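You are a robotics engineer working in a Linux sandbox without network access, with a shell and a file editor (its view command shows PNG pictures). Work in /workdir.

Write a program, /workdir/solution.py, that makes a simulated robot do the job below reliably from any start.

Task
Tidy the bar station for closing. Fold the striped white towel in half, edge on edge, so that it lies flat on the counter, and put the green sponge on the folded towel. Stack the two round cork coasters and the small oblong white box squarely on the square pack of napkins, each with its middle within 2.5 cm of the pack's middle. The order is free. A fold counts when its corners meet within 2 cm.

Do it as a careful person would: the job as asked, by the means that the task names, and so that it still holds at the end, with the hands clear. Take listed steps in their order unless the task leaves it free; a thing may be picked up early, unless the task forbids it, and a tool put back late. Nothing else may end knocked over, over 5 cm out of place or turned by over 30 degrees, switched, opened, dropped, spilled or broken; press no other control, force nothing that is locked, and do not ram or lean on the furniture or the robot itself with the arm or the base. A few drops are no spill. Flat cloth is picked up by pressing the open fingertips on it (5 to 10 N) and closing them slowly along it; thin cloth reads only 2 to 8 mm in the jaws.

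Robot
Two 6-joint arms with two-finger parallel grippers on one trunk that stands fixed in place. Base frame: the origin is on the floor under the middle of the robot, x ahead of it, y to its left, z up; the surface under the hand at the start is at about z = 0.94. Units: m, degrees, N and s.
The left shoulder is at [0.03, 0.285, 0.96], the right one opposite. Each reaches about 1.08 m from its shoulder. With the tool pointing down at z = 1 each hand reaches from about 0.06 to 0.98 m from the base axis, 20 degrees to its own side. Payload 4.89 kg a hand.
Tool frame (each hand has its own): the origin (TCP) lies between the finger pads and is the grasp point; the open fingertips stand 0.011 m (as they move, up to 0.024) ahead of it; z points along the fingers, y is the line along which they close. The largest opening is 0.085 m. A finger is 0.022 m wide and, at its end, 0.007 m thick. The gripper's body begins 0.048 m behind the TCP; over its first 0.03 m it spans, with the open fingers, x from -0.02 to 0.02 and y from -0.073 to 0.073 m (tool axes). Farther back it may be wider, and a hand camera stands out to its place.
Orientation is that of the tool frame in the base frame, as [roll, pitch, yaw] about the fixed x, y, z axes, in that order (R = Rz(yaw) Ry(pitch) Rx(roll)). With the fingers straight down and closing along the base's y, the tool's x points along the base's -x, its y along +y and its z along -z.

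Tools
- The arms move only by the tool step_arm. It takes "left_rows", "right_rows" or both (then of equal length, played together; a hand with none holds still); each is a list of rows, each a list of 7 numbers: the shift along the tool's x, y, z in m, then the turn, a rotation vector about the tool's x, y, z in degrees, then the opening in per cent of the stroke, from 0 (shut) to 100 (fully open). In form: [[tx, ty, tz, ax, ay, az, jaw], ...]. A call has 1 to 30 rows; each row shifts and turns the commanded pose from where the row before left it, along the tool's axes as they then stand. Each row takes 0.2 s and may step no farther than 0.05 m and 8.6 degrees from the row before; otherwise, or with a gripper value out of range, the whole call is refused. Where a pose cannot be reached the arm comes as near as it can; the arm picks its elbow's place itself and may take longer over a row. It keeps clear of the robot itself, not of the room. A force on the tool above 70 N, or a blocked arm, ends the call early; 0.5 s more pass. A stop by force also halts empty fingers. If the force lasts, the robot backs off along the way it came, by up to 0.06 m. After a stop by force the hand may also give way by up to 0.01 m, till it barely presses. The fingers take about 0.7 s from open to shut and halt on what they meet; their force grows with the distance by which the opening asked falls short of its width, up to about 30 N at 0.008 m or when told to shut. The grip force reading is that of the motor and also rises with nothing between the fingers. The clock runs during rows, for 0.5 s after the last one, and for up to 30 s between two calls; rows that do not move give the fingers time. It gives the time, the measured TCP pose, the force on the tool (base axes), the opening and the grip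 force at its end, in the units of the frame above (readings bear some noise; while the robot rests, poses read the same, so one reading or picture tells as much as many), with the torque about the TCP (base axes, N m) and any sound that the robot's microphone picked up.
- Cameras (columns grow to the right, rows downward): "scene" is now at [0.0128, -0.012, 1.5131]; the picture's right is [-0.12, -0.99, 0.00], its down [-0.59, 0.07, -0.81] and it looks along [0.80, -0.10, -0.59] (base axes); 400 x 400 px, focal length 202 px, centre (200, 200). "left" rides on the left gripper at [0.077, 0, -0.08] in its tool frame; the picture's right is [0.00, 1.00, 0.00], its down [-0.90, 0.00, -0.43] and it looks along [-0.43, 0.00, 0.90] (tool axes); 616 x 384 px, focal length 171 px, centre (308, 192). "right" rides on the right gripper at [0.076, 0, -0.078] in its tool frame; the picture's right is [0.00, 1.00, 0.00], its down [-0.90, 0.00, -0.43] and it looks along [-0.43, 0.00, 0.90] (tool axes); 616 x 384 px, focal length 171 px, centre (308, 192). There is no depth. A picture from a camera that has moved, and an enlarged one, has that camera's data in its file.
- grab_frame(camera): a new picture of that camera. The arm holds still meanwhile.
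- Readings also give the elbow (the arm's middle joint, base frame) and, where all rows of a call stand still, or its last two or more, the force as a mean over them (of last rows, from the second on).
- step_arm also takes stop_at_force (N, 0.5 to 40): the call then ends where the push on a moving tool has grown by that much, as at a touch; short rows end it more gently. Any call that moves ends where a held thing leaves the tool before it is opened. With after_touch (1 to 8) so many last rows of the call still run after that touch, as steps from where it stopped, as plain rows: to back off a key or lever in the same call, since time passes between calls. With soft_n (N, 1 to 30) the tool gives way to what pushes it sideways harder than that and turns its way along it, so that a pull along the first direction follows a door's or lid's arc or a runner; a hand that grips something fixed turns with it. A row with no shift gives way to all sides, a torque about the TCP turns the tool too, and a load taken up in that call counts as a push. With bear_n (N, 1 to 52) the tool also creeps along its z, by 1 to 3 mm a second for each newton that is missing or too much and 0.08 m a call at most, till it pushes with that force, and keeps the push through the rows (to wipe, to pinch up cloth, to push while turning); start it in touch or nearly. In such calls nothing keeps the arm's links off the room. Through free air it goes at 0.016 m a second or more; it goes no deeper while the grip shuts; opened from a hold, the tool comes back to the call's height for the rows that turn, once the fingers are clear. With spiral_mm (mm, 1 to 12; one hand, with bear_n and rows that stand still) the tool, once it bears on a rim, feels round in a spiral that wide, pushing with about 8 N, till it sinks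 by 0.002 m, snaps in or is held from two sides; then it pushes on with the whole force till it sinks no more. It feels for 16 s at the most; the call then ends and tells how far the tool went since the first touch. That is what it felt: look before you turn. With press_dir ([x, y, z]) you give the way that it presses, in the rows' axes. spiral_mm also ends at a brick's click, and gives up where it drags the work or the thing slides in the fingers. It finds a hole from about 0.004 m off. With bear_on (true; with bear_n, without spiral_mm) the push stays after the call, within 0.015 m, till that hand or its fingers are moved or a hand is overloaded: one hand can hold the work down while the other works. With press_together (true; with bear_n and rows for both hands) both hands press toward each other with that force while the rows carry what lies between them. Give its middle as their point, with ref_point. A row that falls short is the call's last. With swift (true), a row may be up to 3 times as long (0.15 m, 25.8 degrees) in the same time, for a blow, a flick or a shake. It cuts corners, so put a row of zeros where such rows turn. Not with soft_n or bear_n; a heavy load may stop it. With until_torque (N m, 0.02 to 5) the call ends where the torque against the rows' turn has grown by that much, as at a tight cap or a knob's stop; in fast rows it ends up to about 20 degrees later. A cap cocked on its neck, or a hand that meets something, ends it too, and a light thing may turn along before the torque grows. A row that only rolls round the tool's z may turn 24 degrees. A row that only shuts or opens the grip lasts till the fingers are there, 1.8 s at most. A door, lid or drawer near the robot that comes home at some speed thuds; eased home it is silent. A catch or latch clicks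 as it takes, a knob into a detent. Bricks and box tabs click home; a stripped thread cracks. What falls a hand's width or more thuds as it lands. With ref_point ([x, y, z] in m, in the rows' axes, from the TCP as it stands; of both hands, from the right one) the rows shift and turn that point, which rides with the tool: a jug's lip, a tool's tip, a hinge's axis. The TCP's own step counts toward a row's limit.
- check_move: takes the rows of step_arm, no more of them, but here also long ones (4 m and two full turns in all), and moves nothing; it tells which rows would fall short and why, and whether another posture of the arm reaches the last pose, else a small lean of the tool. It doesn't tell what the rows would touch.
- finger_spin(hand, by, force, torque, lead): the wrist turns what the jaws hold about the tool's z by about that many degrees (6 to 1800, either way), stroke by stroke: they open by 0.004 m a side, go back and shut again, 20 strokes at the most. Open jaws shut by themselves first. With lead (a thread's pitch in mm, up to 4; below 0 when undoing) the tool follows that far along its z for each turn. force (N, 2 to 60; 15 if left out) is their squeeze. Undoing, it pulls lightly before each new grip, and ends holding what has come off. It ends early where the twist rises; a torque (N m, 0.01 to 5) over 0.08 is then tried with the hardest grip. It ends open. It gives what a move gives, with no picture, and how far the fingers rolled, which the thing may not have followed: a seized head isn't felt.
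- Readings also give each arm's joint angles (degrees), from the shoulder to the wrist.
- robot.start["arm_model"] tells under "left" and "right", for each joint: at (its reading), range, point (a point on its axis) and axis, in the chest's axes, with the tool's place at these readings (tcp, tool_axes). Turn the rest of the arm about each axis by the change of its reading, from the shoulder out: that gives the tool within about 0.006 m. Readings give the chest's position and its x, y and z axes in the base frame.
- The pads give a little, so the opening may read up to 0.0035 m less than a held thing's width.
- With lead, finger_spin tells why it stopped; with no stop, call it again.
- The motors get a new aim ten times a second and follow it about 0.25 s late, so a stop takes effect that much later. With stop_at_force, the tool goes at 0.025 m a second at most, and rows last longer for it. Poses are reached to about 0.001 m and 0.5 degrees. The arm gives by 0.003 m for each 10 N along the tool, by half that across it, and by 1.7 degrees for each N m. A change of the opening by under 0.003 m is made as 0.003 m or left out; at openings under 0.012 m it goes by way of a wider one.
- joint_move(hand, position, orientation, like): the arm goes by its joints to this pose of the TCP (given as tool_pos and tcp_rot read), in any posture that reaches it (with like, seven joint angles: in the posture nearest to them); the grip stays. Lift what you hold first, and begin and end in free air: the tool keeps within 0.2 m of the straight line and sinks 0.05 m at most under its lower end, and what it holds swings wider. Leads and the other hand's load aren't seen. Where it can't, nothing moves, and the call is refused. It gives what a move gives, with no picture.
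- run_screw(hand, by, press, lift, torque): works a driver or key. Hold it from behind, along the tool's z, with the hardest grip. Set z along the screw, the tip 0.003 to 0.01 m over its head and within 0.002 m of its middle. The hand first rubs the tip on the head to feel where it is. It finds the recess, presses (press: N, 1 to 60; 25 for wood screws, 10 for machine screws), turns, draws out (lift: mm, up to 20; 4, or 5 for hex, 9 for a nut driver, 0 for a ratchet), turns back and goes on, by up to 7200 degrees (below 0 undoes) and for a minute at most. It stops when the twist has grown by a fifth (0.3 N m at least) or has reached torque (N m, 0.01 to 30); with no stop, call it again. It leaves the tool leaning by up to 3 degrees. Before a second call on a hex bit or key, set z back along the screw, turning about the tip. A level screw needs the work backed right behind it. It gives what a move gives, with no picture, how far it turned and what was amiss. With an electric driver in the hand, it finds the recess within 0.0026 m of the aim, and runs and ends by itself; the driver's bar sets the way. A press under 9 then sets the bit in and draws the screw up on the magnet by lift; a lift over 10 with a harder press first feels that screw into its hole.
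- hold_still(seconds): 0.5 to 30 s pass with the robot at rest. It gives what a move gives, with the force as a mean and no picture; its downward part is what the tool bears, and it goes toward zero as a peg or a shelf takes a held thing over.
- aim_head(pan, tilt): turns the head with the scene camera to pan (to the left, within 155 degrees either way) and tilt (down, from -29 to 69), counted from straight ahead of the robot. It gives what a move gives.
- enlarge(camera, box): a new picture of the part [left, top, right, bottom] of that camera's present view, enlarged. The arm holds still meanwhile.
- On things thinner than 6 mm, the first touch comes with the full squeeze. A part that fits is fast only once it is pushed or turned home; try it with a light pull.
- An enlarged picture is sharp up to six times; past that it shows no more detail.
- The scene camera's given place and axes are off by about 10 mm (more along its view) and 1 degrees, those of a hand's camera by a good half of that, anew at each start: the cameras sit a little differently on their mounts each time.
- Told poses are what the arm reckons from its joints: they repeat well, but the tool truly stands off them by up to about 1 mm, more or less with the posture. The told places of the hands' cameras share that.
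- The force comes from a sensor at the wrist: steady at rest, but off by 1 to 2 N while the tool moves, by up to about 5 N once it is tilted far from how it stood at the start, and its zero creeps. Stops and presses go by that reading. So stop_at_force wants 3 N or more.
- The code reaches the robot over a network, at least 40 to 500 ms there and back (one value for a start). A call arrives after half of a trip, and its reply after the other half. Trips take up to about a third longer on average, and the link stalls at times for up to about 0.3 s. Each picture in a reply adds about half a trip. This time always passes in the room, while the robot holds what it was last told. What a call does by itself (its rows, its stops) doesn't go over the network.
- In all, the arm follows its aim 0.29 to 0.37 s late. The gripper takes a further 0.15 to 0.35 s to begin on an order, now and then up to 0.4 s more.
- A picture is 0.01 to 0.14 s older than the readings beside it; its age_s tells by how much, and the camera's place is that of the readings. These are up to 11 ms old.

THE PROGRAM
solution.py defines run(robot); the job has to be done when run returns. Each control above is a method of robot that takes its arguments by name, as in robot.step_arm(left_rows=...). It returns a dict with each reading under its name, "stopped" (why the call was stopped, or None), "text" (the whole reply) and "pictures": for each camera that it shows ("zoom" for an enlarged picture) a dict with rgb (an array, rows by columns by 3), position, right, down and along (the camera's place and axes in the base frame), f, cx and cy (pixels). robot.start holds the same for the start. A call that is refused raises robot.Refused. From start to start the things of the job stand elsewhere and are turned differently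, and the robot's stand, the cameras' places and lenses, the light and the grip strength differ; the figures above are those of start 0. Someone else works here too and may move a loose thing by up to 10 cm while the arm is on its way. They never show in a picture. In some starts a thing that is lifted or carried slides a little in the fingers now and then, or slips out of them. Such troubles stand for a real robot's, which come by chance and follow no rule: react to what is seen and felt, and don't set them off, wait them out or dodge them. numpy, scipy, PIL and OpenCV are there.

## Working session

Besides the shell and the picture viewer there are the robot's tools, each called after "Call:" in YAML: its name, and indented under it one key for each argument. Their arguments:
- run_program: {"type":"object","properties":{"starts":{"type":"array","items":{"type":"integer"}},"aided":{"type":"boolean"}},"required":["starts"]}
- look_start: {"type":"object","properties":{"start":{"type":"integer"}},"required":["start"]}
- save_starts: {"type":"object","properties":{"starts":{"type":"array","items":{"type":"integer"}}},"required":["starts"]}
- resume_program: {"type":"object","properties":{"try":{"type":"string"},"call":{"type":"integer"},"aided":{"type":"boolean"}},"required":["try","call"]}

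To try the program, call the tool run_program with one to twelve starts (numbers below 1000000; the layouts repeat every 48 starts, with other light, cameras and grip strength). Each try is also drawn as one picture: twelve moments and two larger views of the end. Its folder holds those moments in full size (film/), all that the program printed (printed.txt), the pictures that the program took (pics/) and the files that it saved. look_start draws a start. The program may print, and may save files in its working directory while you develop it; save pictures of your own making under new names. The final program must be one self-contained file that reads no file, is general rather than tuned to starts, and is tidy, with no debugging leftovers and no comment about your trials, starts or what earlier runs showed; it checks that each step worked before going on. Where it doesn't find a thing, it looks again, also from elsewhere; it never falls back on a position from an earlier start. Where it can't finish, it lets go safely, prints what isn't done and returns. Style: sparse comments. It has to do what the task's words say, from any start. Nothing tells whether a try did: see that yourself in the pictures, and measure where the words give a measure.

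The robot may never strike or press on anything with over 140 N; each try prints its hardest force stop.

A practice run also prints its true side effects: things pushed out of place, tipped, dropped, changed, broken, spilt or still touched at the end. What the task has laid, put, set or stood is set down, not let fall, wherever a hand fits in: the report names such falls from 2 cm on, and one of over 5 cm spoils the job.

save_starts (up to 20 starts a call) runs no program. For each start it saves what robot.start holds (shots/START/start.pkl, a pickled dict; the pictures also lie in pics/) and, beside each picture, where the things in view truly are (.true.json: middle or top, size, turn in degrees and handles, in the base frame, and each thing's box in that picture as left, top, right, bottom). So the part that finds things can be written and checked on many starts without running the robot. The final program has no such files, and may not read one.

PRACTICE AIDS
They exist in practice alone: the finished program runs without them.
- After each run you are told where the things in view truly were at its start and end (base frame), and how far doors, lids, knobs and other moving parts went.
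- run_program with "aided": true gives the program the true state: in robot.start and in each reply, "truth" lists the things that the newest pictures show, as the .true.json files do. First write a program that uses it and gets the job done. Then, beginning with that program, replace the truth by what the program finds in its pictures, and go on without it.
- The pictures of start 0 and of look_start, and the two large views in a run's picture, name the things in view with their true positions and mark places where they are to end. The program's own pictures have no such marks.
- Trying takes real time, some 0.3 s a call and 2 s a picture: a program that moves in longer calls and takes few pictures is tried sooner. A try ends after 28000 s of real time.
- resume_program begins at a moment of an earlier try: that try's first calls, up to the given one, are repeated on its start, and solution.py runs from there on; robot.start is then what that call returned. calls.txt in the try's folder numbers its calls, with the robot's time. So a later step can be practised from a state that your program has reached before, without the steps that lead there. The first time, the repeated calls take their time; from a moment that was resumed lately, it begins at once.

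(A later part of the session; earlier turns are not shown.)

```bash
cd /workdir/dev; cat p5_job.py
```

```text
# ---------------------------------------------------------------- the job

NAMES = {"first coaster": "coaster", "second coaster": "coaster", "pack": "pack", "box": "box", "sponge": "sponge"}
# Stations of the left hand as (place, yaw, forward lean); the right hand mirrors them.
SWEEPS = ((((0.5, 0.22, 1.22), 0, 0), ((0.62, 0.24, 1.2), -90, 0), ((0.81, 0.2, 1.14), -60, 22), ((0.75, 0.24, 1.18), 0, 12),
           ((0.62, 0.17, 1.18), 75, 0)),
          (((0.48, 0.32, 1.2), -45, 0), ((0.7, 0.14, 1.14), -20, 5), ((0.9, 0.26, 1.12), -90, 30), ((0.86, 0.14, 1.12), -80, 28)))
SEEN, SURE = 0.46, 0.6
CLAMP = 10
CLOTH, PLEAT = 0.0008, 0.0045


@dataclass
class Load:
    """A thing in the hands, as it and they stood when it was taken, and the clamp force read before that."""
    name: str
    thing: Thing
    hold: dict
    rest: float


class Job:
    def __init__(self, robot):
        self.rig = Rig(robot)
        self.scene, self.things = None, {}
        self.corners, self.whole_towel = None, None
        self.stack, self.load = ["pack"], None
        self.false_alarm = False

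    # ------------------------------------------------------------ looking

    def sweep(self, stations):
        views = []
        for (x, y, z), yaw, lean in stations:
            self.rig.travel({hand: Pose(np.array([x, SIDE[hand] * y, z]), attitude(SIDE[hand] * yaw, (lean, 0))) for hand in HANDS})
            views += self.rig.look()
        return views

    def overlook(self, xy):
        """Views of a place from both hands, well above it."""
        hold = {}
        for hand in HANDS:
            place = np.clip(xy, (0.42, -0.3), (1.05, 0.3)) + (0, SIDE[hand] * 0.13)
            lean = np.interp(norm(place - self.rig.arms[hand].base[:2]), (0.72, 1.02), (0, 33))
            hold[hand] = Pose(at(place - (0.23 * np.tan(np.radians(lean)), 0), COUNTER + 0.23), attitude(-90 * SIDE[hand], (lean, 0)))
        self.rig.travel(self.rig.within(hold))
        return self.rig.look()

    def see_towel(self, views, expected=None):
        others = [thing for thing in self.things.values() if thing.kind not in ("towel", "sponge")]
        outline = cloth_outline(views, others, expected)
        if outline is None:
            return False
        centre, size, yaw = cv2.minAreaRect(outline.astype(np.float32))
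        self.things["towel"] = Thing("towel", np.array(centre), yaw, size=(*size, 0.006))
        self.corners = quadrangle(outline)
        return True

    def identify(self, views, reach, least):
        """Name the best supported finds that do not overlap; gives them with their single fits."""
        self.things.clear()
        allowed = self.things["towel"].outside(AREA.xy) > 0.015 if self.see_towel(views) else np.ones(AREA.xy.shape[:2], bool)
        finds = [refine(views, guess, reach) for kind in SIZE for guess in candidates(views, kind, COUNTER, allowed)]
        marks = []
        for thing, support, fits in sorted(finds, key=lambda find: -find[1]):
            names = [name for name, kind in NAMES.items() if kind == thing.kind and name not in self.things]
            if names and support > least and all(other.outside(thing.xy) > 0.02 for other, _ in marks):
                self.things[names[0]] = thing
                marks.append((thing, fits))
        return marks

    def survey(self):
        cameras, views = list(self.rig.cameras.values()), []
        for stations in SWEEPS:
            views += self.sweep(stations)
            for camera in cameras:
                camera.balance([view for view in views if view.camera is camera])
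            marks = self.identify(views, 0.018, 0.42)
            calibrate(marks, cameras)
            calibrate([(thing, refine(views, thing, 0.014)[2]) for thing, _ in marks], cameras)
            if len(self.identify(views, 0.009, SEEN)) == len(NAMES) and self.see_towel(views):
                self.whole_towel = np.prod(self.things["towel"].size[:2])
                self.scene = Scene(self.rig.arms, self.things, clutter_map(views, self.things.values()))
                return
        raise Trouble("not found: " + ", ".join(name for name in ("towel", *NAMES) if name not in self.things))

    def guesses(self, name, views, radius, any_level):
        """Places where the views may show the thing, on its own level or on any that it can lie on."""
        thing = self.things[name]
        distance = np.linalg.norm(AREA.xy - thing.xy, axis=-1)
        levels = [(thing.foot, distance < (0.04 if thing.kind == "box" and self.aloft(name) else radius))]
        if any_level and name != "pack":
            bases = [self.things[base] for base in ("towel", self.stack[-1]) if base != name]
            levels += [(base.top, (distance < radius) & (base.outside(AREA.xy) < 0)) for base in bases]
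            levels += [(COUNTER, distance < radius)] * (thing.foot > COUNTER + 0.002)
        for foot, allowed in levels:
            for other in self.scene.others(name):
                if other.top > foot + 0.002:
                    allowed &= other.outside(AREA.xy) > 0.015 * (other.kind != "towel")
            if allowed.any():
                yield from candidates(views, thing.kind, foot, allowed)[:3]

    def aloft(self, name):
        return self.things[name].foot > COUNTER + 0.03

    def spot(self, name, views, radius=0.13, any_level=False):
        """Update the thing's place from these views; tells whether they show it."""
        thing = self.things[name]
        found, support, _ = refine(views, thing, 0.012)
        if support < SURE or norm(found.xy - thing.xy) > 0.007:
            finds = [(found, support)] + [refine(views, guess, 0.008)[:2] for guess in self.guesses(name, views, radius, any_level)]
            found, support = max(finds, key=lambda find: find[1] - 0.5 * min(norm(find[0].xy - thing.xy), 0.1))
        if support < SEEN:
            return False
        found = refine(views, found, 0.004)[0]
        self.things[name] = replace(found, yaw=thing.yaw + wrap(found.yaw - thing.yaw, 90 if thing.kind == "pack" else 180))
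        if name in self.stack[1:]:
            shift = found.xy - thing.xy
            if self.aloft(name) and norm(shift) > 0.03:
                self.things.update({below: replace(self.things[below], xy=self.things[below].xy + shift) for below in self.stack[:-1]})
            elif not self.stacked(name, 0.021):
                self.stack.remove(name)
        return True

    def stacked(self, name, tolerance):
        return self.aloft(name) and norm(self.things[name].xy - self.things["pack"].xy) < tolerance

    def find(self, name, hands=()):
        """Look for the thing from where the hands are, then from above, then all over the counter."""
        if hands and self.spot(name, self.rig.look(hands)):
            return
        views = self.overlook(self.things[name].xy)
        if self.spot(name, views, 0.2, True):
            return
        for stations in SWEEPS:
            views += self.sweep(stations)
            if self.spot(name, views, 2, True):
                return
        raise Trouble(f"the {name} is not to be found")

    # ------------------------------------------------------------ the towel

    def find_towel(self):
        for _ in range(3):
            before = self.things["towel"].xy
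            if not self.see_towel(self.overlook(before)) and not self.see_towel(self.sweep(SWEEPS[0])):
                raise Trouble("the towel is not to be found")
            if norm(self.things["towel"].xy - before) < 0.03:
                return

    def towel_share(self):
        """How much of its first area the towel covers."""
        return np.prod(self.things["towel"].size[:2]) / self.whole_towel

    def towel_lies_at(self, corners):
        return np.linalg.norm(corners[:, None] - self.corners, axis=-1).min(axis=1).max() < 0.012

    def hover_over_towel(self, hold):
        """Go above the hold; tells whether the towel still lies as it was seen."""
        before = self.corners
        self.rig.travel(above(hold))
        if self.see_towel(self.rig.look(), self.things["towel"]) and self.towel_lies_at(before):
            return True
        self.find_towel()
        if self.towel_lies_at(before):
            self.rig.travel(above(hold))
        return self.towel_lies_at(before)

    def fold(self):
        tolerances = iter((0.013, 0.015, 0.018))
        for _ in range(11):
            if self.towel_share() < 0.75:
                return
            if hindrance := self.scene.hindrance(self.corners):
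                self.bring(*hindrance, ())
            pull = self.scene.pull_plan(self.corners)
            if not self.hover_over_towel(pull[0] if pull else self.scene.pinch_plan(self.corners)):
                continue
            if pull:
                self.drag(*pull)
            else:
                self.whole_towel *= max(self.towel_share(), 1)
                way = self.scene.lay_plan(self.corners)
                self.pinch(self.scene.pinch_plan(self.corners))
                if self.imbalance() > next(tolerances, np.inf):
                    self.unpinch()
                else:
                    self.lay(way)
            self.find_towel()
        raise Trouble("the towel would not fold")

    def press_on_cloth(self, hold):
        self.rig.move(backed(hold, 0.05), shifted(hold, 0.02 * UP), step=0.02)
        if self.rig.touch_down(hold, 0.004) > 0.012:
            raise Trouble("something lies on the towel")
        self.rig.play([self.rig.now(hold)] * 3, bear_n=7)

    def drag(self, hold, shift):
        rig = self.rig
        self.press_on_cloth(hold)
        rig.play(rig.path(shifted(rig.now(hold), at(shift)), step=0.012), bear_n=6)
        self.things["towel"] = replace(self.things["towel"], xy=self.things["towel"].xy + shift)
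        rig.move(backed(rig.now(hold), 0.06), step=0.02)

    def pinch(self, hold):
        rig = self.rig
        self.press_on_cloth(hold)
        rig.play(rig.path(with_jaw(rig.now(), 0), least=7) + [with_jaw(rig.now(), 0)], bear_n=7)
        rig.move(backed(rig.now(), 0.025), step=0.008)
        self.check_pinch()

    def check_pinch(self):
        if min(map(self.rig.width, HANDS)) < CLOTH:
            raise Trouble("the towel is not in the fingers")

    def imbalance(self):
        """How much more cloth lies on one side of a pinch than on the other."""
        across = self.scene.middle_line(self.corners)[1]
        sides = [[hem_distance(view, self.rig.pose(hand).place(TIP)[:2], way) for way in (across, -across)]
                 for hand, view in zip(HANDS, self.rig.look())]
        return max((abs(far - near) for far, near in sides if far and near), default=0)

    def unpinch(self):
        """Set the pleat down and smooth it out."""
        rig = self.rig
        rig.move(backed(rig.now(), -0.021), step=0.008)
        rig.play([rig.now()] * 3, bear_n=6)
        rig.play(rig.path(with_jaw(rig.now(), 80), least=8), bear_n=6)
        rig.move(backed(rig.now(), 0.05), step=0.02)

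    def draw(self, *holds):
        """Move the hanging towel. A spare pleat that drops out stops the robot, though the towel is still held."""
        rig = self.rig
        path = [rig.within(hold) for hold in rig.path(*holds, step=0.015)]
        for _ in range(3):
            with suppress(Trouble):
                return rig.follow(path)
            self.check_pinch()
            if "left the tool" not in (rig.state["stopped"] or ""):
                break
            path = path[np.argmin([rig.miss(hold) for hold in path]):]
        raise Trouble("the towel could not be laid down")

    def tauten(self, hold):
        """Draw the hands apart till the fold is just taut and no corner flares; gives how far. A thick pleat would slip out."""
        rig, rest, pull = self.rig, self.rig.clamp_force(), 0
        while pull < 0.004 and rest - rig.clamp_force() < 1.2 and max(map(rig.width, HANDS)) < PLEAT:
            pull += 0.0015
            self.draw(loosened(hold, pull))
        return pull

    def lay(self, way):
        rig = self.rig
        self.draw(way[0])
        pull = self.tauten(way[0])
        self.check_pinch()
        self.draw(*(loosened(hold, share * pull) for hold, share in zip(way[1:], (1, 1, 0.75, 0.5))))
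        rig.grip(HANDS, 30)
        self.things["towel"] = replace(self.things["towel"], xy=np.mean([way[k][hand].p[:2] for k in (0, -1) for hand in HANDS], axis=0))
        rig.move(backed(rig.now(), 0.045), step=0.015)
        self.pat(shifted(way[-1], -0.007 * UP))

    def pat(self, ends):
        """Pat the fold down with shut fingers, at its ends and nearer its middle."""
        self.rig.grip(HANDS, 0)
        for hold in (ends, loosened(ends, -0.055)):
            self.rig.move(shifted(hold, 0.035 * UP), hold, hold, shifted(hold, 0.035 * UP), step=0.012)

    # ------------------------------------------------------------ carrying and pushing

    def bring(self, name, goals, base):
        """Take the thing to one of the goals, by pushes or by a halt on the way where the reach demands it."""
        just_found = False
        for _ in range(14):
            thing = self.things[name]
            plan = self.scene.carrier(name, goals, base)
            direct = plan(thing.xy, FAIR)
            carry = direct or self.scene.relay(name, goals, base)
            push = None if carry else self.scene.push_plan(name, plan)
            if not carry and not push and not (carry := (direct := plan(thing.xy))):
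                raise Trouble(f"there is no way to take the {name}")
            hold = shifted(push[0], -PUSH_GAP * at(push[1])) if push else carry[1]
            try:
                self.rig.travel(above(hold if push else loosened(hold)))
                if not self.spot(name, self.rig.look(hold)) and not just_found:
                    self.find(name)
                    just_found = True
                    continue
                just_found, seen = False, self.things[name]
                hold, moved = carried(hold, thing, seen), norm(seen.xy - thing.xy)
                if moved > 0.015 or abs(seen.yaw - thing.yaw) > 10:
                    continue
                if moved > 0.003 and not np.isfinite(self.scene.cost(hold if push else loosened(hold), ())):
                    continue
                if push:
                    self.push(name, hold, *push[1:])
                else:
                    self.carry(name, hold, carry[2], bool(direct) and base == self.stack)
                    if direct:
                        return
            except Trouble:
                self.scene.barred.append(hold)
                raise
        raise Trouble(f"the {name} would not come to its place")

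    def descend(self, hold, clear=0.0):
        self.rig.move(backed(hold, 0.05), least=4)
        if self.rig.feel(shifted(hold, clear * UP)) > 0.003:
            raise Trouble("the fingers met something on their way down")

    def withdraw(self, hands):
        now = self.rig.now(hands)
        self.rig.move(backed(now, 0.025), backed(now, 0.05), above(now), step=0.018)

    def push(self, name, hold, way, length):
        self.descend(hold)
        end = shifted(hold, at((length + PUSH_GAP) * way))
        self.rig.play(self.rig.path(end, step=0.005), stop_at_force=12)
        self.things[name] = replace(self.things[name], xy=self.things[name].xy + (length - self.rig.miss(end)) * way)
        self.rig.move(shifted(self.rig.now(hold), at(-0.003 * way)), least=2)
        self.withdraw(hold)
        self.find(name, hold)

    def take(self, name, hold):
        rig, thing = self.rig, self.things[name]
        if thing.kind == "coaster":
            self.descend(loosened(hold), 0.003)
            rest = rig.clamp_force()
            if rig.touch_down(loosened(hold), 0.002) > 0.003:
                raise Trouble("the fingers met something on their way down")
            rig.move(loosened(rig.now(), -0.011), least=4)
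        else:
            self.descend(loosened(hold))
            hand, = hold
            rig.grip(hold, hold[hand].jaw - 10, 6)
            thing, rest = aligned(thing, hold), 0
        self.load = Load(name, thing, rig.now(hold), rest)
        self.check_hold()

    def held(self):
        """The load where it is now."""
        return borne(self.load.hold, self.load.thing, self.rig.now(self.load.hold))

    def holding(self):
        rig, load = self.rig, self.load
        if len(load.hold) == 2:
            span = norm(rig.pose("left").p - rig.pose("right").p)
            return span > load.thing.size[0] + 0.015 and rig.clamp_force() - load.rest > 0.25 * CLAMP
        hand, = load.hold
        return rig.state[hand + "_grasp_force"] > 2.5

    def check_hold(self):
        rig, clamped = self.rig, len(self.load.hold) == 2
        if clamped and not self.holding():
            rig.move(loosened(rig.now(), -0.002))
        if clamped and self.holding() and rig.clamp_force() - self.load.rest < 0.8 * CLAMP:
            rig.play([rig.now()] * 5, bear_n=CLAMP, press_together=True)
        if not self.holding():
            raise Trouble(f"the {self.load.name} is not in the fingers")

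    def ferry(self, goal):
        """Move the load, low over what stands between, to above the goal. A clamp slackens on the way, so it goes in legs."""
        rig, start, hands = self.rig, self.held(), self.load.hold
        shift, turn = goal.xy - start.xy, self.scene.turn(rig.now(hands), start, goal)
        count = int(max(norm(shift) / 0.018, abs(turn) / (2 if len(hands) == 2 else 7))) + 1
        stages = [replace(start, xy=start.xy + t * shift, yaw=start.yaw + t * turn) for t in np.linspace(0, 1, count + 1)]
        others, lift = self.scene.others(self.load.name), [shifted(rig.now(hands), 0.004 * UP)]
        for leg in np.array_split(stages, count // 6 + 1 if len(hands) == 2 else 1):
            holds = [self.scene.raised(carried(rig.now(hands), self.held(), stage), stage, others) for stage in leg]
            rig.follow(rig.path(*lift, *holds, step=0.02))
            self.check_hold()
            lift = []

    def set_down(self, goal):
        rig, hands = self.rig, self.load.hold
        for _ in range(3):
            rig.feel(shifted(rig.now(hands), UP * (goal.foot - 0.011 - self.held().foot)), 3 + len(hands) / 2)
            if self.held().foot < goal.foot + 0.008:
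                break
        if not rig.state["stopped"] and goal.foot > COUNTER + 0.02:
            raise Trouble(f"nothing bears the {self.load.name}")
        if self.held().foot > goal.foot + 0.02:
            raise Trouble(f"something is in the way of the {self.load.name}")
        self.release(goal.foot)

    def release(self, foot):
        rig, hands, thing = self.rig, self.load.hold, self.held()
        self.things[self.load.name], self.load = replace(thing, foot=foot, yaw=thing.yaw * (len(hands) == 1)), None
        if len(hands) == 2:
            rig.move(shifted(loosened(rig.now(), 0.003), 0.002 * UP), shifted(loosened(rig.now(), 0.011), 0.004 * UP), least=2)
        else:
            rig.grip(hands, 100)
        self.withdraw(hands)

    def put_back(self):
        self.ferry(self.load.thing)
        self.set_down(self.load.thing)

    def stack_has_moved(self):
        """Whether the pack fails to show under the load; after a false alarm it is trusted once."""
        if self.false_alarm:
            return False
        views = self.rig.look(self.load.hold)
        for view, cover in itertools.product(views, [self.held()] + [self.things[name] for name in self.stack[1:]]):
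            view.hide_thing(cover)
        return wall_support(views, self.things["pack"]) < 0.47

    def carry(self, name, hold, goal, onto_stack):
        self.take(name, hold)
        self.ferry(goal)
        if onto_stack and self.stack_has_moved():
            top, before = self.stack[-1], self.things[self.stack[-1]].xy
            self.put_back()
            self.find(top)
            self.false_alarm = norm(self.things[top].xy - before) < 0.008
        else:
            self.set_down(goal)
            self.false_alarm = False
        self.find(name, hold)

    # ------------------------------------------------------------ the sponge and the stack

    def sponge_on_towel(self):
        return self.towel_share() < 0.75 and self.things["towel"].outside(self.things["sponge"].xy) < -0.045

    def lay_sponge(self):
        for _ in range(3):
            if self.towel_share() >= 0.75 or self.sponge_on_towel():
                return
            towel = self.things["towel"]
            yaw = towel.yaw + 90 * (towel.size[1] > towel.size[0])
            goals = [(abs(wrap(turn, 180)) / 100, Thing("sponge", towel.xy, yaw + turn, towel.top)) for turn in range(-180, 180, 15)]
            self.bring("sponge", goals, ["towel"])
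        raise Trouble("the sponge would not stay on the towel")

    def unstacked(self):
        return [name for name in NAMES if name != "sponge" and name not in self.stack]

    def stack_goals(self, name):
        pack, foot = self.things["pack"], self.things[self.stack[-1]].top
        if name == "box":
            return [((skew / 12) ** 2, Thing("box", pack.xy, pack.yaw + side + skew, foot))
                    for skew in (0, 8, -8, 16, -16) for side in (0, 90, 180, 270)]
        return [(0, Thing("coaster", pack.xy, turn, foot)) for turn in sorted(range(-50, 51, 10), key=abs)]

    def pile(self):
        for _ in range(9):
            if not self.unstacked():
                return
            if not any(map(self.aloft, self.unstacked())):
                self.find(self.stack[-1])
            name = min(self.unstacked(), key=lambda n: (not self.aloft(n), n == "box", norm(self.things[n].xy - self.things["pack"].xy)))
            if not self.stacked(name, 0.015):
                self.bring(name, self.stack_goals(name), self.stack)
            if self.stacked(name, 0.015):
                self.stack.append(name)
        raise Trouble("the stack would not come together")

    # ------------------------------------------------------------ checks and recovery

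    def review(self):
        """Look the whole counter over, so that what has left its place is known to be undone."""
        views, before = self.sweep(SWEEPS[0]), self.things["towel"].xy
        if self.see_towel(views) and norm(self.things["towel"].xy - before) > 0.02:
            self.find_towel()
        for name in ("sponge", self.stack[-1]):
            if not self.spot(name, views, 2, True):
                self.find(name)
        free = np.min([thing.outside(AREA.xy) for thing in self.things.values()], axis=0) > 0.035
        for guess in candidates(views, "coaster", COUNTER, free):
            stray, support, _ = refine(views, guess, 0.008)
            if support > SURE and (coasters := [name for name in self.stack if NAMES[name] == "coaster"]):
                self.things[coasters[-1]] = stray
                self.stack.remove(coasters[-1])

    def undone(self):
        if not self.scene:
            return ["the things were not all found, so nothing was tidied"]
        return (["the towel is not folded edge on edge"] * int(not 0.44 < self.towel_share() < 0.61)
                + ["the sponge is not on the folded towel"] * int(not self.sponge_on_towel())
                + [f"the {name} is not on the pack of napkins" for name in self.unstacked()])

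    def let_go(self):
        """Put down what is held, where it was taken, bring the hands up and see where it lies."""
        rig, load = self.rig, self.load
        if load and self.holding():
            with suppress(Trouble):
                self.put_back()
        if self.load:
            with suppress(Trouble):
                self.release(COUNTER)
        for hand in HANDS:
            if rig.jaw[hand] == 0 and rig.width(hand) > CLOTH:
                with suppress(Trouble):
                    rig.feel({hand: rig.pose(hand).shifted(UP * (COUNTER + 0.015 - rig.pose(hand).lowest))})
                    rig.grip([hand], 30)
        if low := [hand for hand in HANDS if rig.pose(hand).lowest < COUNTER + 0.09]:
            with suppress(Trouble):
                self.withdraw(low)
        if load:
            with suppress(Trouble):
                self.find(load.name)

    def persist(self, step, tries):
        for _ in range(tries):
            try:
                return step()
            except (Trouble, ArithmeticError, LookupError, ValueError, cv2.error) as trouble:
                print("Trouble:", trouble)
                self.let_go()


def run(robot):
    job = Job(robot)
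    job.persist(job.survey, 3)
    for _ in range(2):
        if job.scene and job.undone():
            for step in (job.fold, job.lay_sponge, job.pile, job.review):
                job.persist(step, 4)
    job.persist(lambda: job.rig.travel({}), 2)
    for words in job.undone():
        print("Not done:", words)
```

```bash
cd /workdir/dev; cat x23.py; echo ------; cat x21.py; echo ------; cat x22.py; echo -----; cat x_base.py; echo ----; cat ana13.py; echo ----; cat ana15.py; echo; cat tile.py; cat ana14.py
```

```text
# ======== experiment
import pickle
OFFSET = 0.008
def run(robot):
    job = Job(robot); rig = job.rig; out = []; rng = np.random.default_rng(int(abs(robot.start['pictures']['left']['position'][0]) * 1e6))
    job.persist(job.survey, 3)
    def truth():
        t = [t for t in rig.state['truth'] if t['name'] == 'bar towel']
        return (np.array(t[0]['own_corners']), t[0]['top_z']) if t else None
    def dump(): pickle.dump(out, open('samples.pkl', 'wb'))
    def pack(views): return [dict(rgb=v.rgb.astype('u1'), told=v.told, focal=v.focal, centre=v.centre, clear=v.clear, error=v.camera.error, tint=v.camera.tint) for v in views]
    pinch, lay, drag, imbalance, look, tauten = job.pinch, job.lay, job.drag, job.imbalance, rig.look, job.tauten
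    drags, last = [], []
    def my_look(*a): last[:] = look(*a); return list(last)
    def my_drag(*a): drags.append(1); drag(*a)
    def my_pinch(hold):
        if not out and OFFSET:
            across = job.scene.middle_line(job.corners)[1]
            k = [(1, 0), (1, 0), (-1, 0), (0, 1), (0, -1), (1, 1), (-1, -1)][rng.integers(7)]
            hold = {h: p.shifted(at(across * OFFSET * s)) for (h, p), s in zip(hold.items(), k)}
        rec = dict(seen0=job.corners, true0=truth(), line=job.scene.middle_line(job.corners), drags=len(drags), hold={h: p.__dict__ for h, p in hold.items()},
                   things={k: t.__dict__ for k, t in job.things.items()}); out.append(rec); dump()
        pinch(hold)
    def my_imbalance():
        r = imbalance()
        out[-1].update(views=pack(last), true1=truth(), now={h: p.__dict__ for h, p in rig.now().items()}, w=[rig.width(h) for h in HANDS], imb=r); dump()
        return r
    def my_tauten(hold):
        a = rig.clamp_force(); r = tauten(hold)
        out[-1].update(taut=(r * 1000, a, rig.clamp_force()), lean=norm(yaw_and_lean(hold['left'].R)[1]), ahead=norm(hold['left'].place(TIP)[:2] - out[-1]['line'][0]['left']), w2=[rig.width(h) for h in HANDS]); dump()
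        return r
    def my_lay(way):
        lay(way)
        views = job.overlook(job.things['towel'].xy); rig.grip(HANDS, 100, 1)
        out[-1].update(true2=truth(), after=pack(views)); dump()
        raise SystemExit
    job.pinch, job.lay, job.drag, job.imbalance, rig.look, job.tauten = my_pinch, my_lay, my_drag, my_imbalance, my_look, my_tauten
    with suppress(SystemExit):
        job.persist(job.fold, 3)
------

PULL = 1.0
def run(robot):
    rig = mkrig(robot)
    for h in HANDS: rig.jaw[h] = 0
    start = rig.now(); tips = {h: p.place(TIP) for h, p in start.items()}
    if PLACES: tips = dict(zip(HANDS, np.array(PLACES)))
    line = unit((tips['left'] - tips['right'])[:2]); across = spin(-90) @ line
    def rep(tag):
        K = np.array([t for t in rig.state['truth'] if t['name'] == 'bar towel'][0]['own_corners']); out = []
        for h in HANDS:
            tip = rig.pose(h).place(TIP)
            i = sorted(range(4), key=lambda k: -SIDE[h] * K[k][:2] @ line)[:2]
            out.append(h[0] + ' ' + ' '.join(f"c{k}({(K[k]-tip)[:2] @ across*100:+.1f},{-SIDE[h]*(K[k]-tip)[:2] @ line*100:+.1f},{(K[k][2]-COUNTER)*100:.1f})" for k in sorted(i)) + f" d{norm(K[i[0]]-K[i[1]])*100:.1f} w{rig.width(h)*1000:.1f} F{np.array(rig.state[h+'_force'])}")
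        print(tag, ' '.join(out), (rig.state['stopped'] or '')[:60])
    def go(tag, *holds):
        path = rig.path(*holds, step=0.015); rig.play(path + path[-1:]); rep(tag)
    way = [{h: standing(attitude(bearing(across) - SIDE[h] * 90, 22 * across), 0, TIP, tips[h][:2] + (AHEAD - draw) * across + SIDE[h] * PULL * pull * line, COUNTER + height) for h in HANDS}
           for draw, height, pull in LAY]
    print(tips, [yaw_and_lean(p.R) for p in start.values()])
    go('top0', way[0]); go('top1', way[1]); rig.look()
    for k in range(2, 6): go(f'w{k}', way[k])
    rig.grip(HANDS, 30); rig.move(backed(rig.now(), 0.045), step=0.015); rep('open')
AHEAD = 0.035
PLACES = None
------

def run(robot):
    rig = mkrig(robot)
    for h in HANDS: rig.jaw[h] = 0
    start = rig.now(); tips = {h: p.place(TIP) for h, p in start.items()}
    line = unit((tips['left'] - tips['right'])[:2]); across = spin(-90) @ line
    for h in HANDS: print(h, yaw_and_lean(start[h].R), tips[h], rig.state[h + '_force'], rig.width(h))
    def rep(tag):
        T = [t for t in rig.state['truth'] if t['name'] == 'bar towel'][0]; K = np.array(T['own_corners']); out = []
        for h in HANDS:
            tip = tips[h]
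            i = sorted(range(4), key=lambda k: -SIDE[h] * K[k][:2] @ line)[:2]
            out.append(h[0] + ' ' + ' '.join(f"c{k}({(K[k]-tip)[:2] @ across*100:+.1f},{-SIDE[h]*(K[k]-tip)[:2] @ line*100:+.1f},{(K[k][2]-COUNTER)*100:.1f})" for k in sorted(i)) + f" d{norm(K[i[0]]-K[i[1]])*100:.1f} w{rig.width(h)*1000:.1f} F{np.array(rig.state[h+'_force'])}")
        print(tag, ' '.join(out), T['top_z'], (rig.state['stopped'] or '')[:60])
    rig.look(); rep('down')
    rig.grip(HANDS, 30); rig.look(); rep('open')
    rig.move(backed(rig.now(), 0.045), step=0.015); rig.look(); rep('back')
    rig.grip(HANDS, 0); ends = shifted(start, -0.007 * UP)
    for hold in (ends, loosened(ends, -0.055)):
        rig.move(shifted(hold, 0.035 * UP), hold, step=0.012); rig.look(); rep('pat')
        rig.move(shifted(hold, 0.035 * UP), step=0.012); rep('up')
-----

# ======== experiment helpers
import pickle, time
np.set_printoptions(precision=3, suppress=True, linewidth=200)
class Wrap:
    def __init__(s, r):
        s.r = r; s.Refused = r.Refused
        s.start = dict(pickle.load(open('/workdir/shots/0/start.pkl', 'rb')), **r.start)
    def __getattr__(s, n): return getattr(s.r, n)
def mkrig(robot):
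    rig = Rig(Wrap(robot))
    for h in HANDS: rig.jaw[h] = min(100, 100 * rig.width(h) / STROKE) if rig.width(h) > 0.01 else 0
    return rig
def tr(rig, name, cam='left'):
    o = rig.robot.grab_frame(camera=cam)
    return [t for t in o['truth'] if t['name'] == name]
def tw(rig, tag, cam='left'):
    t = tr(rig, 'bar towel', cam) or tr(rig, 'bar towel', 'scene')
    K = np.array(t[0]['own_corners'])
    d = np.linalg.norm(K[:, None] - K, axis=-1) + np.eye(4)
    print(tag, f"t={rig.state['time']:.0f}", K.tolist(), t[0]['top_z'], 'gap', np.round(np.sort(d.min(axis=1))[[0, 3]] * 100, 1), [round(rig.width(h) * 1000, 1) for h in HANDS])
    return K
def st(rig, tag, hands=HANDS):
    o = rig.state
    print(tag, f"t={o['time']:.1f}", *[f"{h[0]}{np.array(o[h+'_tool_pos'])} F{np.array(o[h+'_force'])} w{o[h+'_grip_width']*1000:.1f}" for h in hands], (o['stopped'] or '')[:80])
import json
def which(robot):
    mine = np.array([t['centre'] for t in robot.start['truth'] if t['name'] in ('coaster', 'napkin pack')])
    def d(s):
        T = np.array([t['centre'] for c in ('scene', 'left', 'right') for t in json.load(open(f'/workdir/shots/{s}/pics/000_{c}.true.json'))['things'] if t['name'] in ('coaster', 'napkin pack')])
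        return np.linalg.norm(mine[:, None] - T, axis=-1).min(axis=1).sum()
    return min(range(48), key=d)
def true_job(robot):
    job = Job(robot); T = robot.start['truth']; names = iter(('first coaster', 'second coaster')); seen = set()
    for t in T:
        k = {'coaster': 'coaster', 'napkin pack': 'pack', 'cocktail pick box': 'box', 'sponge': 'sponge'}.get(t['name'])
        if k and tuple(t['centre']) not in seen:
            seen.add(tuple(t['centre']))
            if k == 'sponge':
                c = np.array(t['corners'])[:, :2]; yaw = bearing(max(c[1] - c[0], c[2] - c[1], key=norm))
            else: yaw = t['yaw'] + (90 if k == 'box' else 0)
            job.things[next(names) if k == 'coaster' else k] = Thing(k, np.array(t['centre'][:2]), yaw)
        if t['name'] == 'bar towel':
            job.corners = np.array(t['own_corners'])[:, :2]
            centre, size, yaw = cv2.minAreaRect(job.corners.astype(np.float32))
            job.things['towel'] = Thing('towel', np.array(centre), yaw, size=(*size, 0.006))
    job.scene = Scene(job.rig.arms, job.things, np.pad(np.zeros(np.subtract(AREA.xy.shape[:2], 2), bool), 1, constant_values=True))
    return job
def gaps(K, K0, across, tag=''):
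    """far layer minus near layer, along across and along the line, at the left and right ends (cm)"""
    line = spin(90) @ across; c = K0.mean(0); out = []
    for s in (1, -1):
        i = [k for k in range(4) if (K0[k] - c) @ line * s > 0]; near, far = sorted(i, key=lambda k: K0[k] @ across)
        d = K[far] - K[near]; out.append(f"long {d[:2] @ across * 100:+.1f} lat {d[:2] @ line * 100:+.1f} z {d[2] * 100:+.1f} = {norm(d) * 100:.1f}")
    print(tag, 'L:', out[0], '| R:', out[1])
def true_towel(rig):
    t = (tr(rig, 'bar towel', 'left') or tr(rig, 'bar towel', 'scene'))[0]
    return np.array(t['own_corners']), t
----
from lib import *
import sys
def sides(K, K0, tips):
    a,b=[t[:2] for t in tips]; line=unit(a-b); across=spin(-90)@line; out=[]
    c=K0[:,:2].mean(0)
    for s,t in ((1,a),(-1,b)):
        n,f=sorted([k for k in range(4) if (K0[k,:2]-c)@line*s>0],key=lambda k:K0[k,:2]@across)
        out+=[(K[n,:2]+K[f,:2]-2*t)@across,(K[f,:2]-K[n,:2])@line]
    return np.round(np.array(out)*1000).astype(int)
def final(K,K0,across):
    line=spin(90)@across; c=K0[:,:2].mean(0); o=[]
    for s in (1,-1):
        n,f=sorted([k for k in range(4) if (K0[k,:2]-c)@line*s>0],key=lambda k:K0[k,:2]@across); d=(K[f]-K[n]); o+=[d[:2]@across,d[:2]@line,norm(d)]
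    return np.round(np.array(o)*1000).astype(int)
def samples(*runs):
    for run in runs:
        for d in sorted(glob.glob(f'/workdir/runs/{run}_*/samples.pkl')):
            for r in pickle.load(open(d,'rb')): yield d.split('/')[-2], r
if __name__=='__main__':
  for d,r in samples(*sys.argv[1:]):
    K0=r['true0'][0]; hold={h:Pose(**p) for h,p in r['hold'].items()}
    s=f"{d:13s} d{r['drags']} l{max(round(norm(yaw_and_lean(p.R)[1])) for p in hold.values())} sides {np.round(np.sort(np.linalg.norm(K0-np.roll(K0,1,0),axis=1))[:2]*1000).astype(int)} {r['true0'][1]} aim {sides(K0,K0,[p.place(TIP) for p in hold.values()])}"
    if 'true1' in r: s+=f" pinched {sides(r['true1'][0],K0,[Pose(**p).place(TIP) for p in r['now'].values()])} w {np.round(np.array(r['w'])*1000,1)}"
    if 'imb' in r: s+=f" imb {r['imb']*1000:.0f}"
    if 'taut' in r: s+=f" taut {r['taut'][0]:.1f}mm {r['taut'][1]-r['taut'][2]:.1f}N lay {r['lean']:.0f}/{r['ahead']*100:.0f}"
    if r.get('true2'): s+=f" final {final(r['true2'][0],K0,r['line'][1])} top {r['true2'][1]}"
    print(s)
----
from ana13 import *
S0=start(0); arms={h:Arm(S0,h) for h in HANDS}
def mkscene(r):
    things={k:Thing(t['kind'],t['xy'],t['yaw'],t['foot'],t['size']) for k,t in r['things'].items()}
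    return Scene(arms,things,np.pad(np.zeros(np.subtract(AREA.xy.shape[:2],2),bool),1,constant_values=True))
if __name__=='__main__':
  for d,r in samples(*sys.argv[1:]):
    sc=mkscene(r); way=sc.lay_plan(r['seen0']); places,across=sc.middle_line(r['seen0'])
    p=way[0]['left']; print(d,'lean',round(norm(yaw_and_lean(p.R)[1])),'ahead',round((p.place(TIP)[:2]-places['left'])@across,3),'mid',r['seen0'].mean(0).round(3), 'end',way[-1]['left'].place(TIP).round(3))
    if d.endswith(('106','346')):
        line=spin(90)@across
        for lean in (12,17,22,29,36):
            out=[]
            for ahead in (0.1,0.07,0.05,0.035,0.02,0):
                w=[{hand: standing(attitude(bearing(across) - SIDE[hand] * 90, lean * across), 0, TIP, xy + (ahead - draw) * across + SIDE[hand] * pull * line, COUNTER + height) for hand, xy in places.items()} for draw, height, pull in LAY]
                out.append('/'.join(f"{sc.cost(w[k],sc.others('towel')):.1f}" for k in (0,-1)))
            print('   ',lean,out)

import sys,glob
from PIL import Image
F=[f for f in sorted(glob.glob(f'/workdir/runs/{sys.argv[1]}*/pics/*.png')) if '/000_' not in f and 'scene' not in f]
box=(188,130,428,330) if len(sys.argv)<3 else tuple(map(int,sys.argv[2].split(',')))
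w,h=box[2]-box[0],box[3]-box[1]; k=1.6; W,H=int(w*k),int(h*k); n=len(F); cols=4
im=Image.new('RGB',(W*cols,H*((n+cols-1)//cols)))
for i,f in enumerate(F): im.paste(Image.open(f).convert('RGB').crop(box).resize((W,H),Image.BICUBIC).point(lambda v:255*(v/255)**0.7),((i%cols)*W,(i//cols)*H))
im.save('/tmp/tile.png'); print([f.split('/')[-1] for f in F])
from ana13 import *
from PIL import Image
def mk(v):
    c=Camera(); c.error=v['error']; c.tint=v['tint']
    w=View.__new__(View); w.camera=c; w.rgb=v['rgb'].astype('f4'); w.told=v['told']; w.focal=v['focal']; w.centre=v['centre']; w.clear=v['clear']; return w
if __name__=='__main__':
    S=[(d,r) for d,r in samples(*{a.split('_')[0] for a in sys.argv[1:]}) if d in sys.argv[1:] and 'after' in r]
    tiles=[]
    for d,r in S:
        c=r['true2'][0][:,:2].mean(0)-(0.06,0); g=Grid(c-(0.13,0.19),c+(0.13,0.19),0.0006); row=[]
        for v in r['after']:
            im=np.clip(mk(v).flat(g,COUNTER+0.003)[0],0,255).astype('u1').copy()
            for k in r['true2'][0]: cv2.circle(im,tuple(np.rint(g.index(k)[::-1]).astype(int).tolist()),3,(255,0,0),1)
            row.append(im[:430,:630][::-1,::-1])
        tiles.append(np.hstack(row))
    Image.fromarray(np.vstack(tiles)).save('/tmp/after.png')
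```

```bash
cd /workdir/dev; cat p4_rig.py; ls /workdir /workdir/*/ | head -80; python3 ana13.py 095
```

```text
# ---------------------------------------------------------------- motion

AIRY = COUNTER + 0.135


class Rig:
    """The robot, moved by poses in the base frame. A hold is a dict of poses by hand."""

    def __init__(self, robot):
        self.robot, self.state = robot, robot.start
        self.arms = {hand: Arm(robot.start, hand) for hand in HANDS}
        self.cameras = {hand: Camera() for hand in HANDS}
        self.jaw = dict.fromkeys(HANDS, 100.0)

    def pose(self, hand):
        R = Rotation.from_euler("xyz", self.state[hand + "_tcp_rot"], degrees=True).as_matrix()
        return Pose(np.array(self.state[hand + "_tool_pos"]), R, self.jaw[hand])

    def now(self, hands=HANDS):
        return {hand: self.pose(hand) for hand in hands}

    def width(self, hand):
        return self.state[hand + "_grip_width"]

    def clamp_force(self):
        """The mean push on the two tools toward their cameras' side."""
        return np.mean([self.pose(hand).R[:, 0] @ self.state[hand + "_force"] for hand in HANDS])

    def within(self, hold):
        """The hold, drawn toward the robot as far as the reach demands."""
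        for hand in list(hold) * 4:
            lack = 0.004 - self.arms[hand].solve(hold[hand])[0]
            if lack > 0:
                hold = shifted(hold, -at(lack * self.arms[hand].outward(hold[hand].p)))
        return hold

    def between(self, hand, a, b):
        """A function for the poses from a to b, and the angle turned; the last joint never passes its stop."""
        (yaw, lean), (yaw_b, lean_b) = yaw_and_lean(a.R), yaw_and_lean(b.R)
        roll = self.arms[hand].solve(b)[1] - self.arms[hand].solve(a)[1]
        turn = roll + wrap(yaw_b - yaw - roll)

        def pose(t):
            return Pose(a.p + t * (b.p - a.p), attitude(yaw + t * turn, lean + t * (lean_b - lean)), a.jaw + t * (b.jaw - a.jaw))

        return pose, abs(turn) + norm(lean_b - lean)

    def path(self, *holds, step=0.036, least=1):
        path, last = [], self.now(holds[0])
        for hold in holds:
            legs = {hand: self.between(hand, last[hand], hold[hand]) for hand in hold}
            count = int(np.ceil(max(least, *(max(norm(hold[h].p - last[h].p) / step, legs[h][1] / 8) for h in hold))))
            path += [{hand: legs[hand][0](k / count) for hand in hold} for k in range(1, count + 1)]
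            last = hold
        return path

    def play(self, path, **options):
        """Run through the holds, one a row; gives why the robot stopped early, or None."""
        rows = {}
        for hand in path[0]:
            poses = [self.pose(hand)] + [hold[hand] for hold in path]
            rows[hand] = np.array([[*(a.R.T @ (b.p - a.p)), *rotation_vector(a.R.T @ b.R), np.clip(b.jaw, 0, 100)]
                                   for a, b in zip(poses, poses[1:])]).tolist()
        for k in range(0, len(path), 30):
            try:
                self.state = self.robot.step_arm(**{hand + "_rows": rows[hand][k:k + 30] for hand in rows}, **options)
            except self.robot.Refused as refusal:
                raise Trouble(f"a move was refused: {refusal}")
            self.jaw.update({hand: rows[hand][k:k + 30][-1][6] for hand in rows})
            if self.state["stopped"]:
                return self.state["stopped"]
        return None

    def miss(self, hold):
        return max(norm(self.pose(hand).p - pose.p) for hand, pose in hold.items())

    def follow(self, path, **options):
        path = [self.within(hold) for hold in path]
        stopped = self.play(path + path[-1:], **options)
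        if stopped or self.miss(path[-1]) > 0.012:
            raise Trouble(f"a move fell short: {stopped or 'the pose was not reached'}")

    def move(self, *holds, step=0.036, least=1, **options):
        self.follow(self.path(*holds, step=step, least=least), **options)

    def feel(self, hold, force=4):
        """Go slowly until something is touched; gives the distance left."""
        self.play(self.path(hold, step=0.004), stop_at_force=force)
        return self.miss(hold)

    def touch_down(self, hold, depth):
        """Lower one hand after the other till it touches; gives the greatest height left above the hold."""
        for hand, pose in hold.items():
            self.feel({hand: pose.shifted(-depth * UP)})
        return max(self.pose(hand).p[2] - pose.p[2] for hand, pose in hold.items())

    def grip(self, hands, jaw, rows=4):
        self.play([with_jaw(self.now(hands), jaw)] * rows)

    def travel(self, hold):
        """Go through free air, above all that stands on the counter; a hand that is not named parks."""
        idle = {hand: self.parked(hand) for hand in HANDS if hand not in hold}
        idle = {hand: pose for hand, pose in idle.items() if self.miss({hand: pose}) > 0.02}
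        hold = {hand: self.within({hand: pose})[hand] for hand, pose in {**hold, **idle}.items()}
        stages = [hold]
        if self.miss(hold) > 0.05 or any(self.between(h, self.pose(h), hold[h])[1] > 15 for h in hold):
            stages[:0] = [{hand: pose.shifted(UP * max(0, AIRY - pose.lowest)) for hand, pose in end.items()}
                          for end in (self.now(hold), hold)]
        path = [{hand: self.within({hand: pose})[hand] for hand, pose in stage.items()} for stage in self.path(*stages)]
        if idle and len(idle) < len(hold) and min(map(self.apart, path)) < 0.03:
            self.travel({**self.now(), **idle})
            return self.travel({hand: pose for hand, pose in hold.items() if hand not in idle})
        self.follow(path)

    def apart(self, hold):
        (a, ra), (b, rb) = (self.arms[hand].spheres(hold[hand]) for hand in HANDS)
        return (np.linalg.norm(a[:, None] - b, axis=-1) - ra[:, None] - rb).min()

    def parked(self, hand):
        return Pose(np.array([0.36, SIDE[hand] * 0.4, 1.2]), attitude(0))

    def view(self, hand, picture):
        """The picture with the hand and the other arm masked out."""
        view = View(picture, self.cameras[hand])
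        for part in gripper_parts(min(100, 100 * self.width(hand) / STROKE)):
            view.hide_hull(self.pose(hand).place(part))
        view.hide_balls(*self.arms[OTHER[hand]].spheres(self.pose(OTHER[hand])))
        return view

    def look(self, hands=HANDS):
        return [self.view(hand, self.robot.grab_frame(camera=hand)["pictures"][hand]) for hand in hands]
/workdir:
__pycache__
dev
m1.png
m2.png
pics
runs
shots
solution.py
start0
summ.py
summ2.py

/workdir/__pycache__/:
solution.cpython-313.pyc

/workdir/dev/:
a.txt
ana10.py
ana11.py
ana12.py
ana13.py
ana14.py
ana15.py
ana9.py
base.py
build.sh
cal0.pkl
cal10.pkl
cal16.pkl
cal23.pkl
cal25.pkl
cal3.pkl
cal30.pkl
cal33.pkl
cal36.pkl
cal46.pkl
cal5.pkl
cal8.pkl
dbg.py
e1.py
e2.py
e3.py
e4.py
e5.py
e6.py
ed.py
flat.py
flat2.py
foldstat.py
holds.pkl
inj.py
inj2.py
kin.py
latstat.py
lib.py
mont.py
old
others.py
others2.py
p1_core.py
p1_old.txt
p2_old.txt
p2_vision.py
p3_plan.py
p4_rig.py
p5_job.py
rep.py
stack.pkl
stop1.py
t1.py
t10.py
t11.py
t12.py
t13.py
t14.py
t15.py
t16.py
t17.py
t18.py
095_start106  d1 l10 sides [283 284] 0.943 aim [-26   7   4   8] pinched [-27   6   2   6] w [2.4 2.4] imb 19
095_start106  d1 l10 sides [273 282] 0.95 aim [-8 -1  1 -2] pinched [ 0 -9  0 -8] w [2.8 2.4] imb 6 taut 1.5mm 1.8N lay 29/6 final [ 33 -18  37  12 -19  22] top 0.959
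095_start228  d0 l0 sides [284 284] 0.943 aim [-20   9  12   8] pinched [-23   8   7   7] w [2.1 2.3] imb 21
095_start228  d0 l0 sides [268 269] 0.955 aim [-4  0  7 -1] pinched [ 6 -1 11 -2] w [2.7 3.6] imb 5 taut 3.0mm 1.9N lay 22/9 final [ 7 -3  8  8 -4  9] top 0.957
095_start231  d1 l0 sides [284 284] 0.943 aim [-25   6   1   6] pinched [-24   5   2   5] w [2.4 2. ] imb 19
095_start231  d1 l0 sides [273 281] 0.95 aim [-7 -4 -2 -3] pinched [-5 -3  1 -3] w [2.7 2. ] imb 2 taut 1.5mm 1.7N lay 22/6 final [13 -9 16  4 -8  9] top 0.956
095_start24   d1 l0 sides [284 284] 0.943 aim [-27   7   1   7] pinched [-27   7   5   7] w [1.9 1.9] imb 18
095_start24   d1 l0 sides [281 281] 0.946 aim [-8 -1  3  0] pinched [-9  1  5  1] w [1.9 1.9] imb 5 taut 1.5mm 1.6N lay 22/6 final [-4 -1  6  4  0  4] top 0.95
095_start273  d0 l0 sides [284 284] 0.943 aim [-22  -2 -12  -3] pinched [-20  -2 -13  -2] w [2.  2.4] imb 22
095_start273  d0 l0 sides [266 283] 0.955 aim [-7  0  2 -2] pinched [ -5  -8 -11  -8] w [2.4 5.6] imb 44
095_start273  d0 l0 sides [278 280] 0.948 aim [-9 -2  1 -2] pinched [-3 -2  5 -3] w [3.6 2.4] imb 6 taut 1.5mm 1.3N lay 22/8 final [ 6 -6  9  5 -6  7] top 0.956
095_start299  d0 l0 sides [284 284] 0.943 aim [-7  9 25  8] pinched [-3  7 25  6] w [2.4 2.4] imb 17
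095_start299  d0 l0 sides [270 282] 0.951 aim [-6  0  4 -1] pinched [ 0 -4  5 -3] w [2.4 2.4] imb 1 taut 1.5mm 1.8N lay 22/8 final [ 7 -6  9  6 -6  9] top 0.952
095_start300  d0 l0 sides [284 284] 0.943 aim [-24   8   6   7] pinched [-21   7   7   7] w [1.9 2.9] imb 19
095_start300  d0 l0 sides [267 283] 0.95 aim [-8  0  4 -1] pinched [-5 -4 -3 -6] w [2.4 3.1] imb 6 taut 1.5mm 2.7N lay 22/8 final [ 1 -7  7 -1 -7  7] top 0.955
095_start346  d1 l10 sides [283 283] 0.943 aim [-23   7   3   6] pinched [-23   6   4   7] w [2.4 2.4] imb 19
095_start346  d1 l15 sides [273 281] 0.95 aim [-5 -2  2 -1] pinched [-18   3   3   4] w [2.4 2.4] imb 16
095_start346  d1 l5 sides [269 282] 0.954 aim [-6 -2  2 -2] pinched [-12  -1   2   0] w [4.8 2.4] imb 9 taut 0.0mm 0.0N lay 29/9 final [ 7 -7 10  5 -7  8] top 0.959
095_start48   d1 l0 sides [284 284] 0.943 aim [ -6 -12 -19 -11] pinched [ -5 -11 -19 -11] w [2.8 2. ] imb 14
095_start48   d1 l0 sides [271 271] 0.953 aim [-8 -2 -2 -2] pinched [-5 -6 -8 -6] w [2.8 2.4] imb 5 taut 3.0mm 2.3N lay 22/6 final [ 0 -6  7 -3 -5  7] top 0.95
095_start51   d0 l0 sides [284 284] 0.943 aim [-23   8   6   7] pinched [-21   7   8   6] w [2.  3.5] imb 21
095_start51   d0 l0 sides [274 282] 0.948 aim [-7 -1  5  0] pinched [-5 -2  5 -2] w [2.9 2.9] imb 5 taut 1.5mm 2.4N lay 22/8 final [ 3 -4  5  7 -3  8] top 0.957
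095_start73   d1 l0 sides [284 284] 0.943 aim [-25   6   1   6] pinched [-27   7   3   7] w [2.4 2. ] imb 20
095_start73   d1 l0 sides [267 283] 0.953 aim [-10  -1  -1   0] pinched [-16   2   2   3] w [2.4 2. ] imb 11 taut 1.5mm 1.4N lay 22/6 final [-7  0  8  3  1  4] top 0.95
095_start92   d1 l0 sides [283 284] 0.943 aim [ 12 -11   1 -11] pinched [ 13 -11   3 -10] w [2.3 2.3] imb 15
095_start92   d1 l0 sides [276 281] 0.948 aim [-5 -3  1 -3] pinched [-5 -3  1 -3] w [2.3 2.3] imb 2 taut 3.0mm 3.7N lay 22/6 final [ 3 -4  6  4 -4  6] top 0.952
```

```bash
cd /workdir/dev; python3 ana14.py 095_start106 095_start346; ls ../runs/095_start106; tail -40 ../runs/095_start106/calls.txt | cut -c1-170; cat ../runs/095_start106/printed.txt | tail
```

```text
calls.txt
film
film.png
pics
printed.txt
samples.pkl
solution.py
46 93.7 s grab_frame
47 94.0 s grab_frame
48 96.9 s step_arm
49 99.1 s step_arm
50 101.2 s step_arm
51 102.6 s step_arm
52 107.2 s step_arm
53 109.0 s step_arm
54 109.2 s grab_frame
55 109.5 s grab_frame
56 111.2 s step_arm
57 112.6 s step_arm
58 120.2 s step_arm
59 121.8 s step_arm
60 124.3 s step_arm
61 124.5 s grab_frame
62 124.7 s grab_frame
63 127.8 s step_arm
64 128.0 s grab_frame
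65 128.3 s grab_frame
66 131.2 s step_arm
67 133.3 s step_arm
68 135.4 s step_arm
69 136.8 s step_arm
70 147.6 s step_arm
71 149.5 s step_arm
72 149.6 s grab_frame
73 149.9 s grab_frame
74 152.8 s step_arm
75 154.1 s step_arm
76 158.5 s step_arm
77 160.9 s step_arm
78 162.7 s step_arm
79 164.9 s step_arm
80 168.0 s step_arm
81 171.4 s step_arm
82 173.8 s step_arm
83 174.0 s grab_frame
84 174.3 s grab_frame
85 175.4 s step_arm
```

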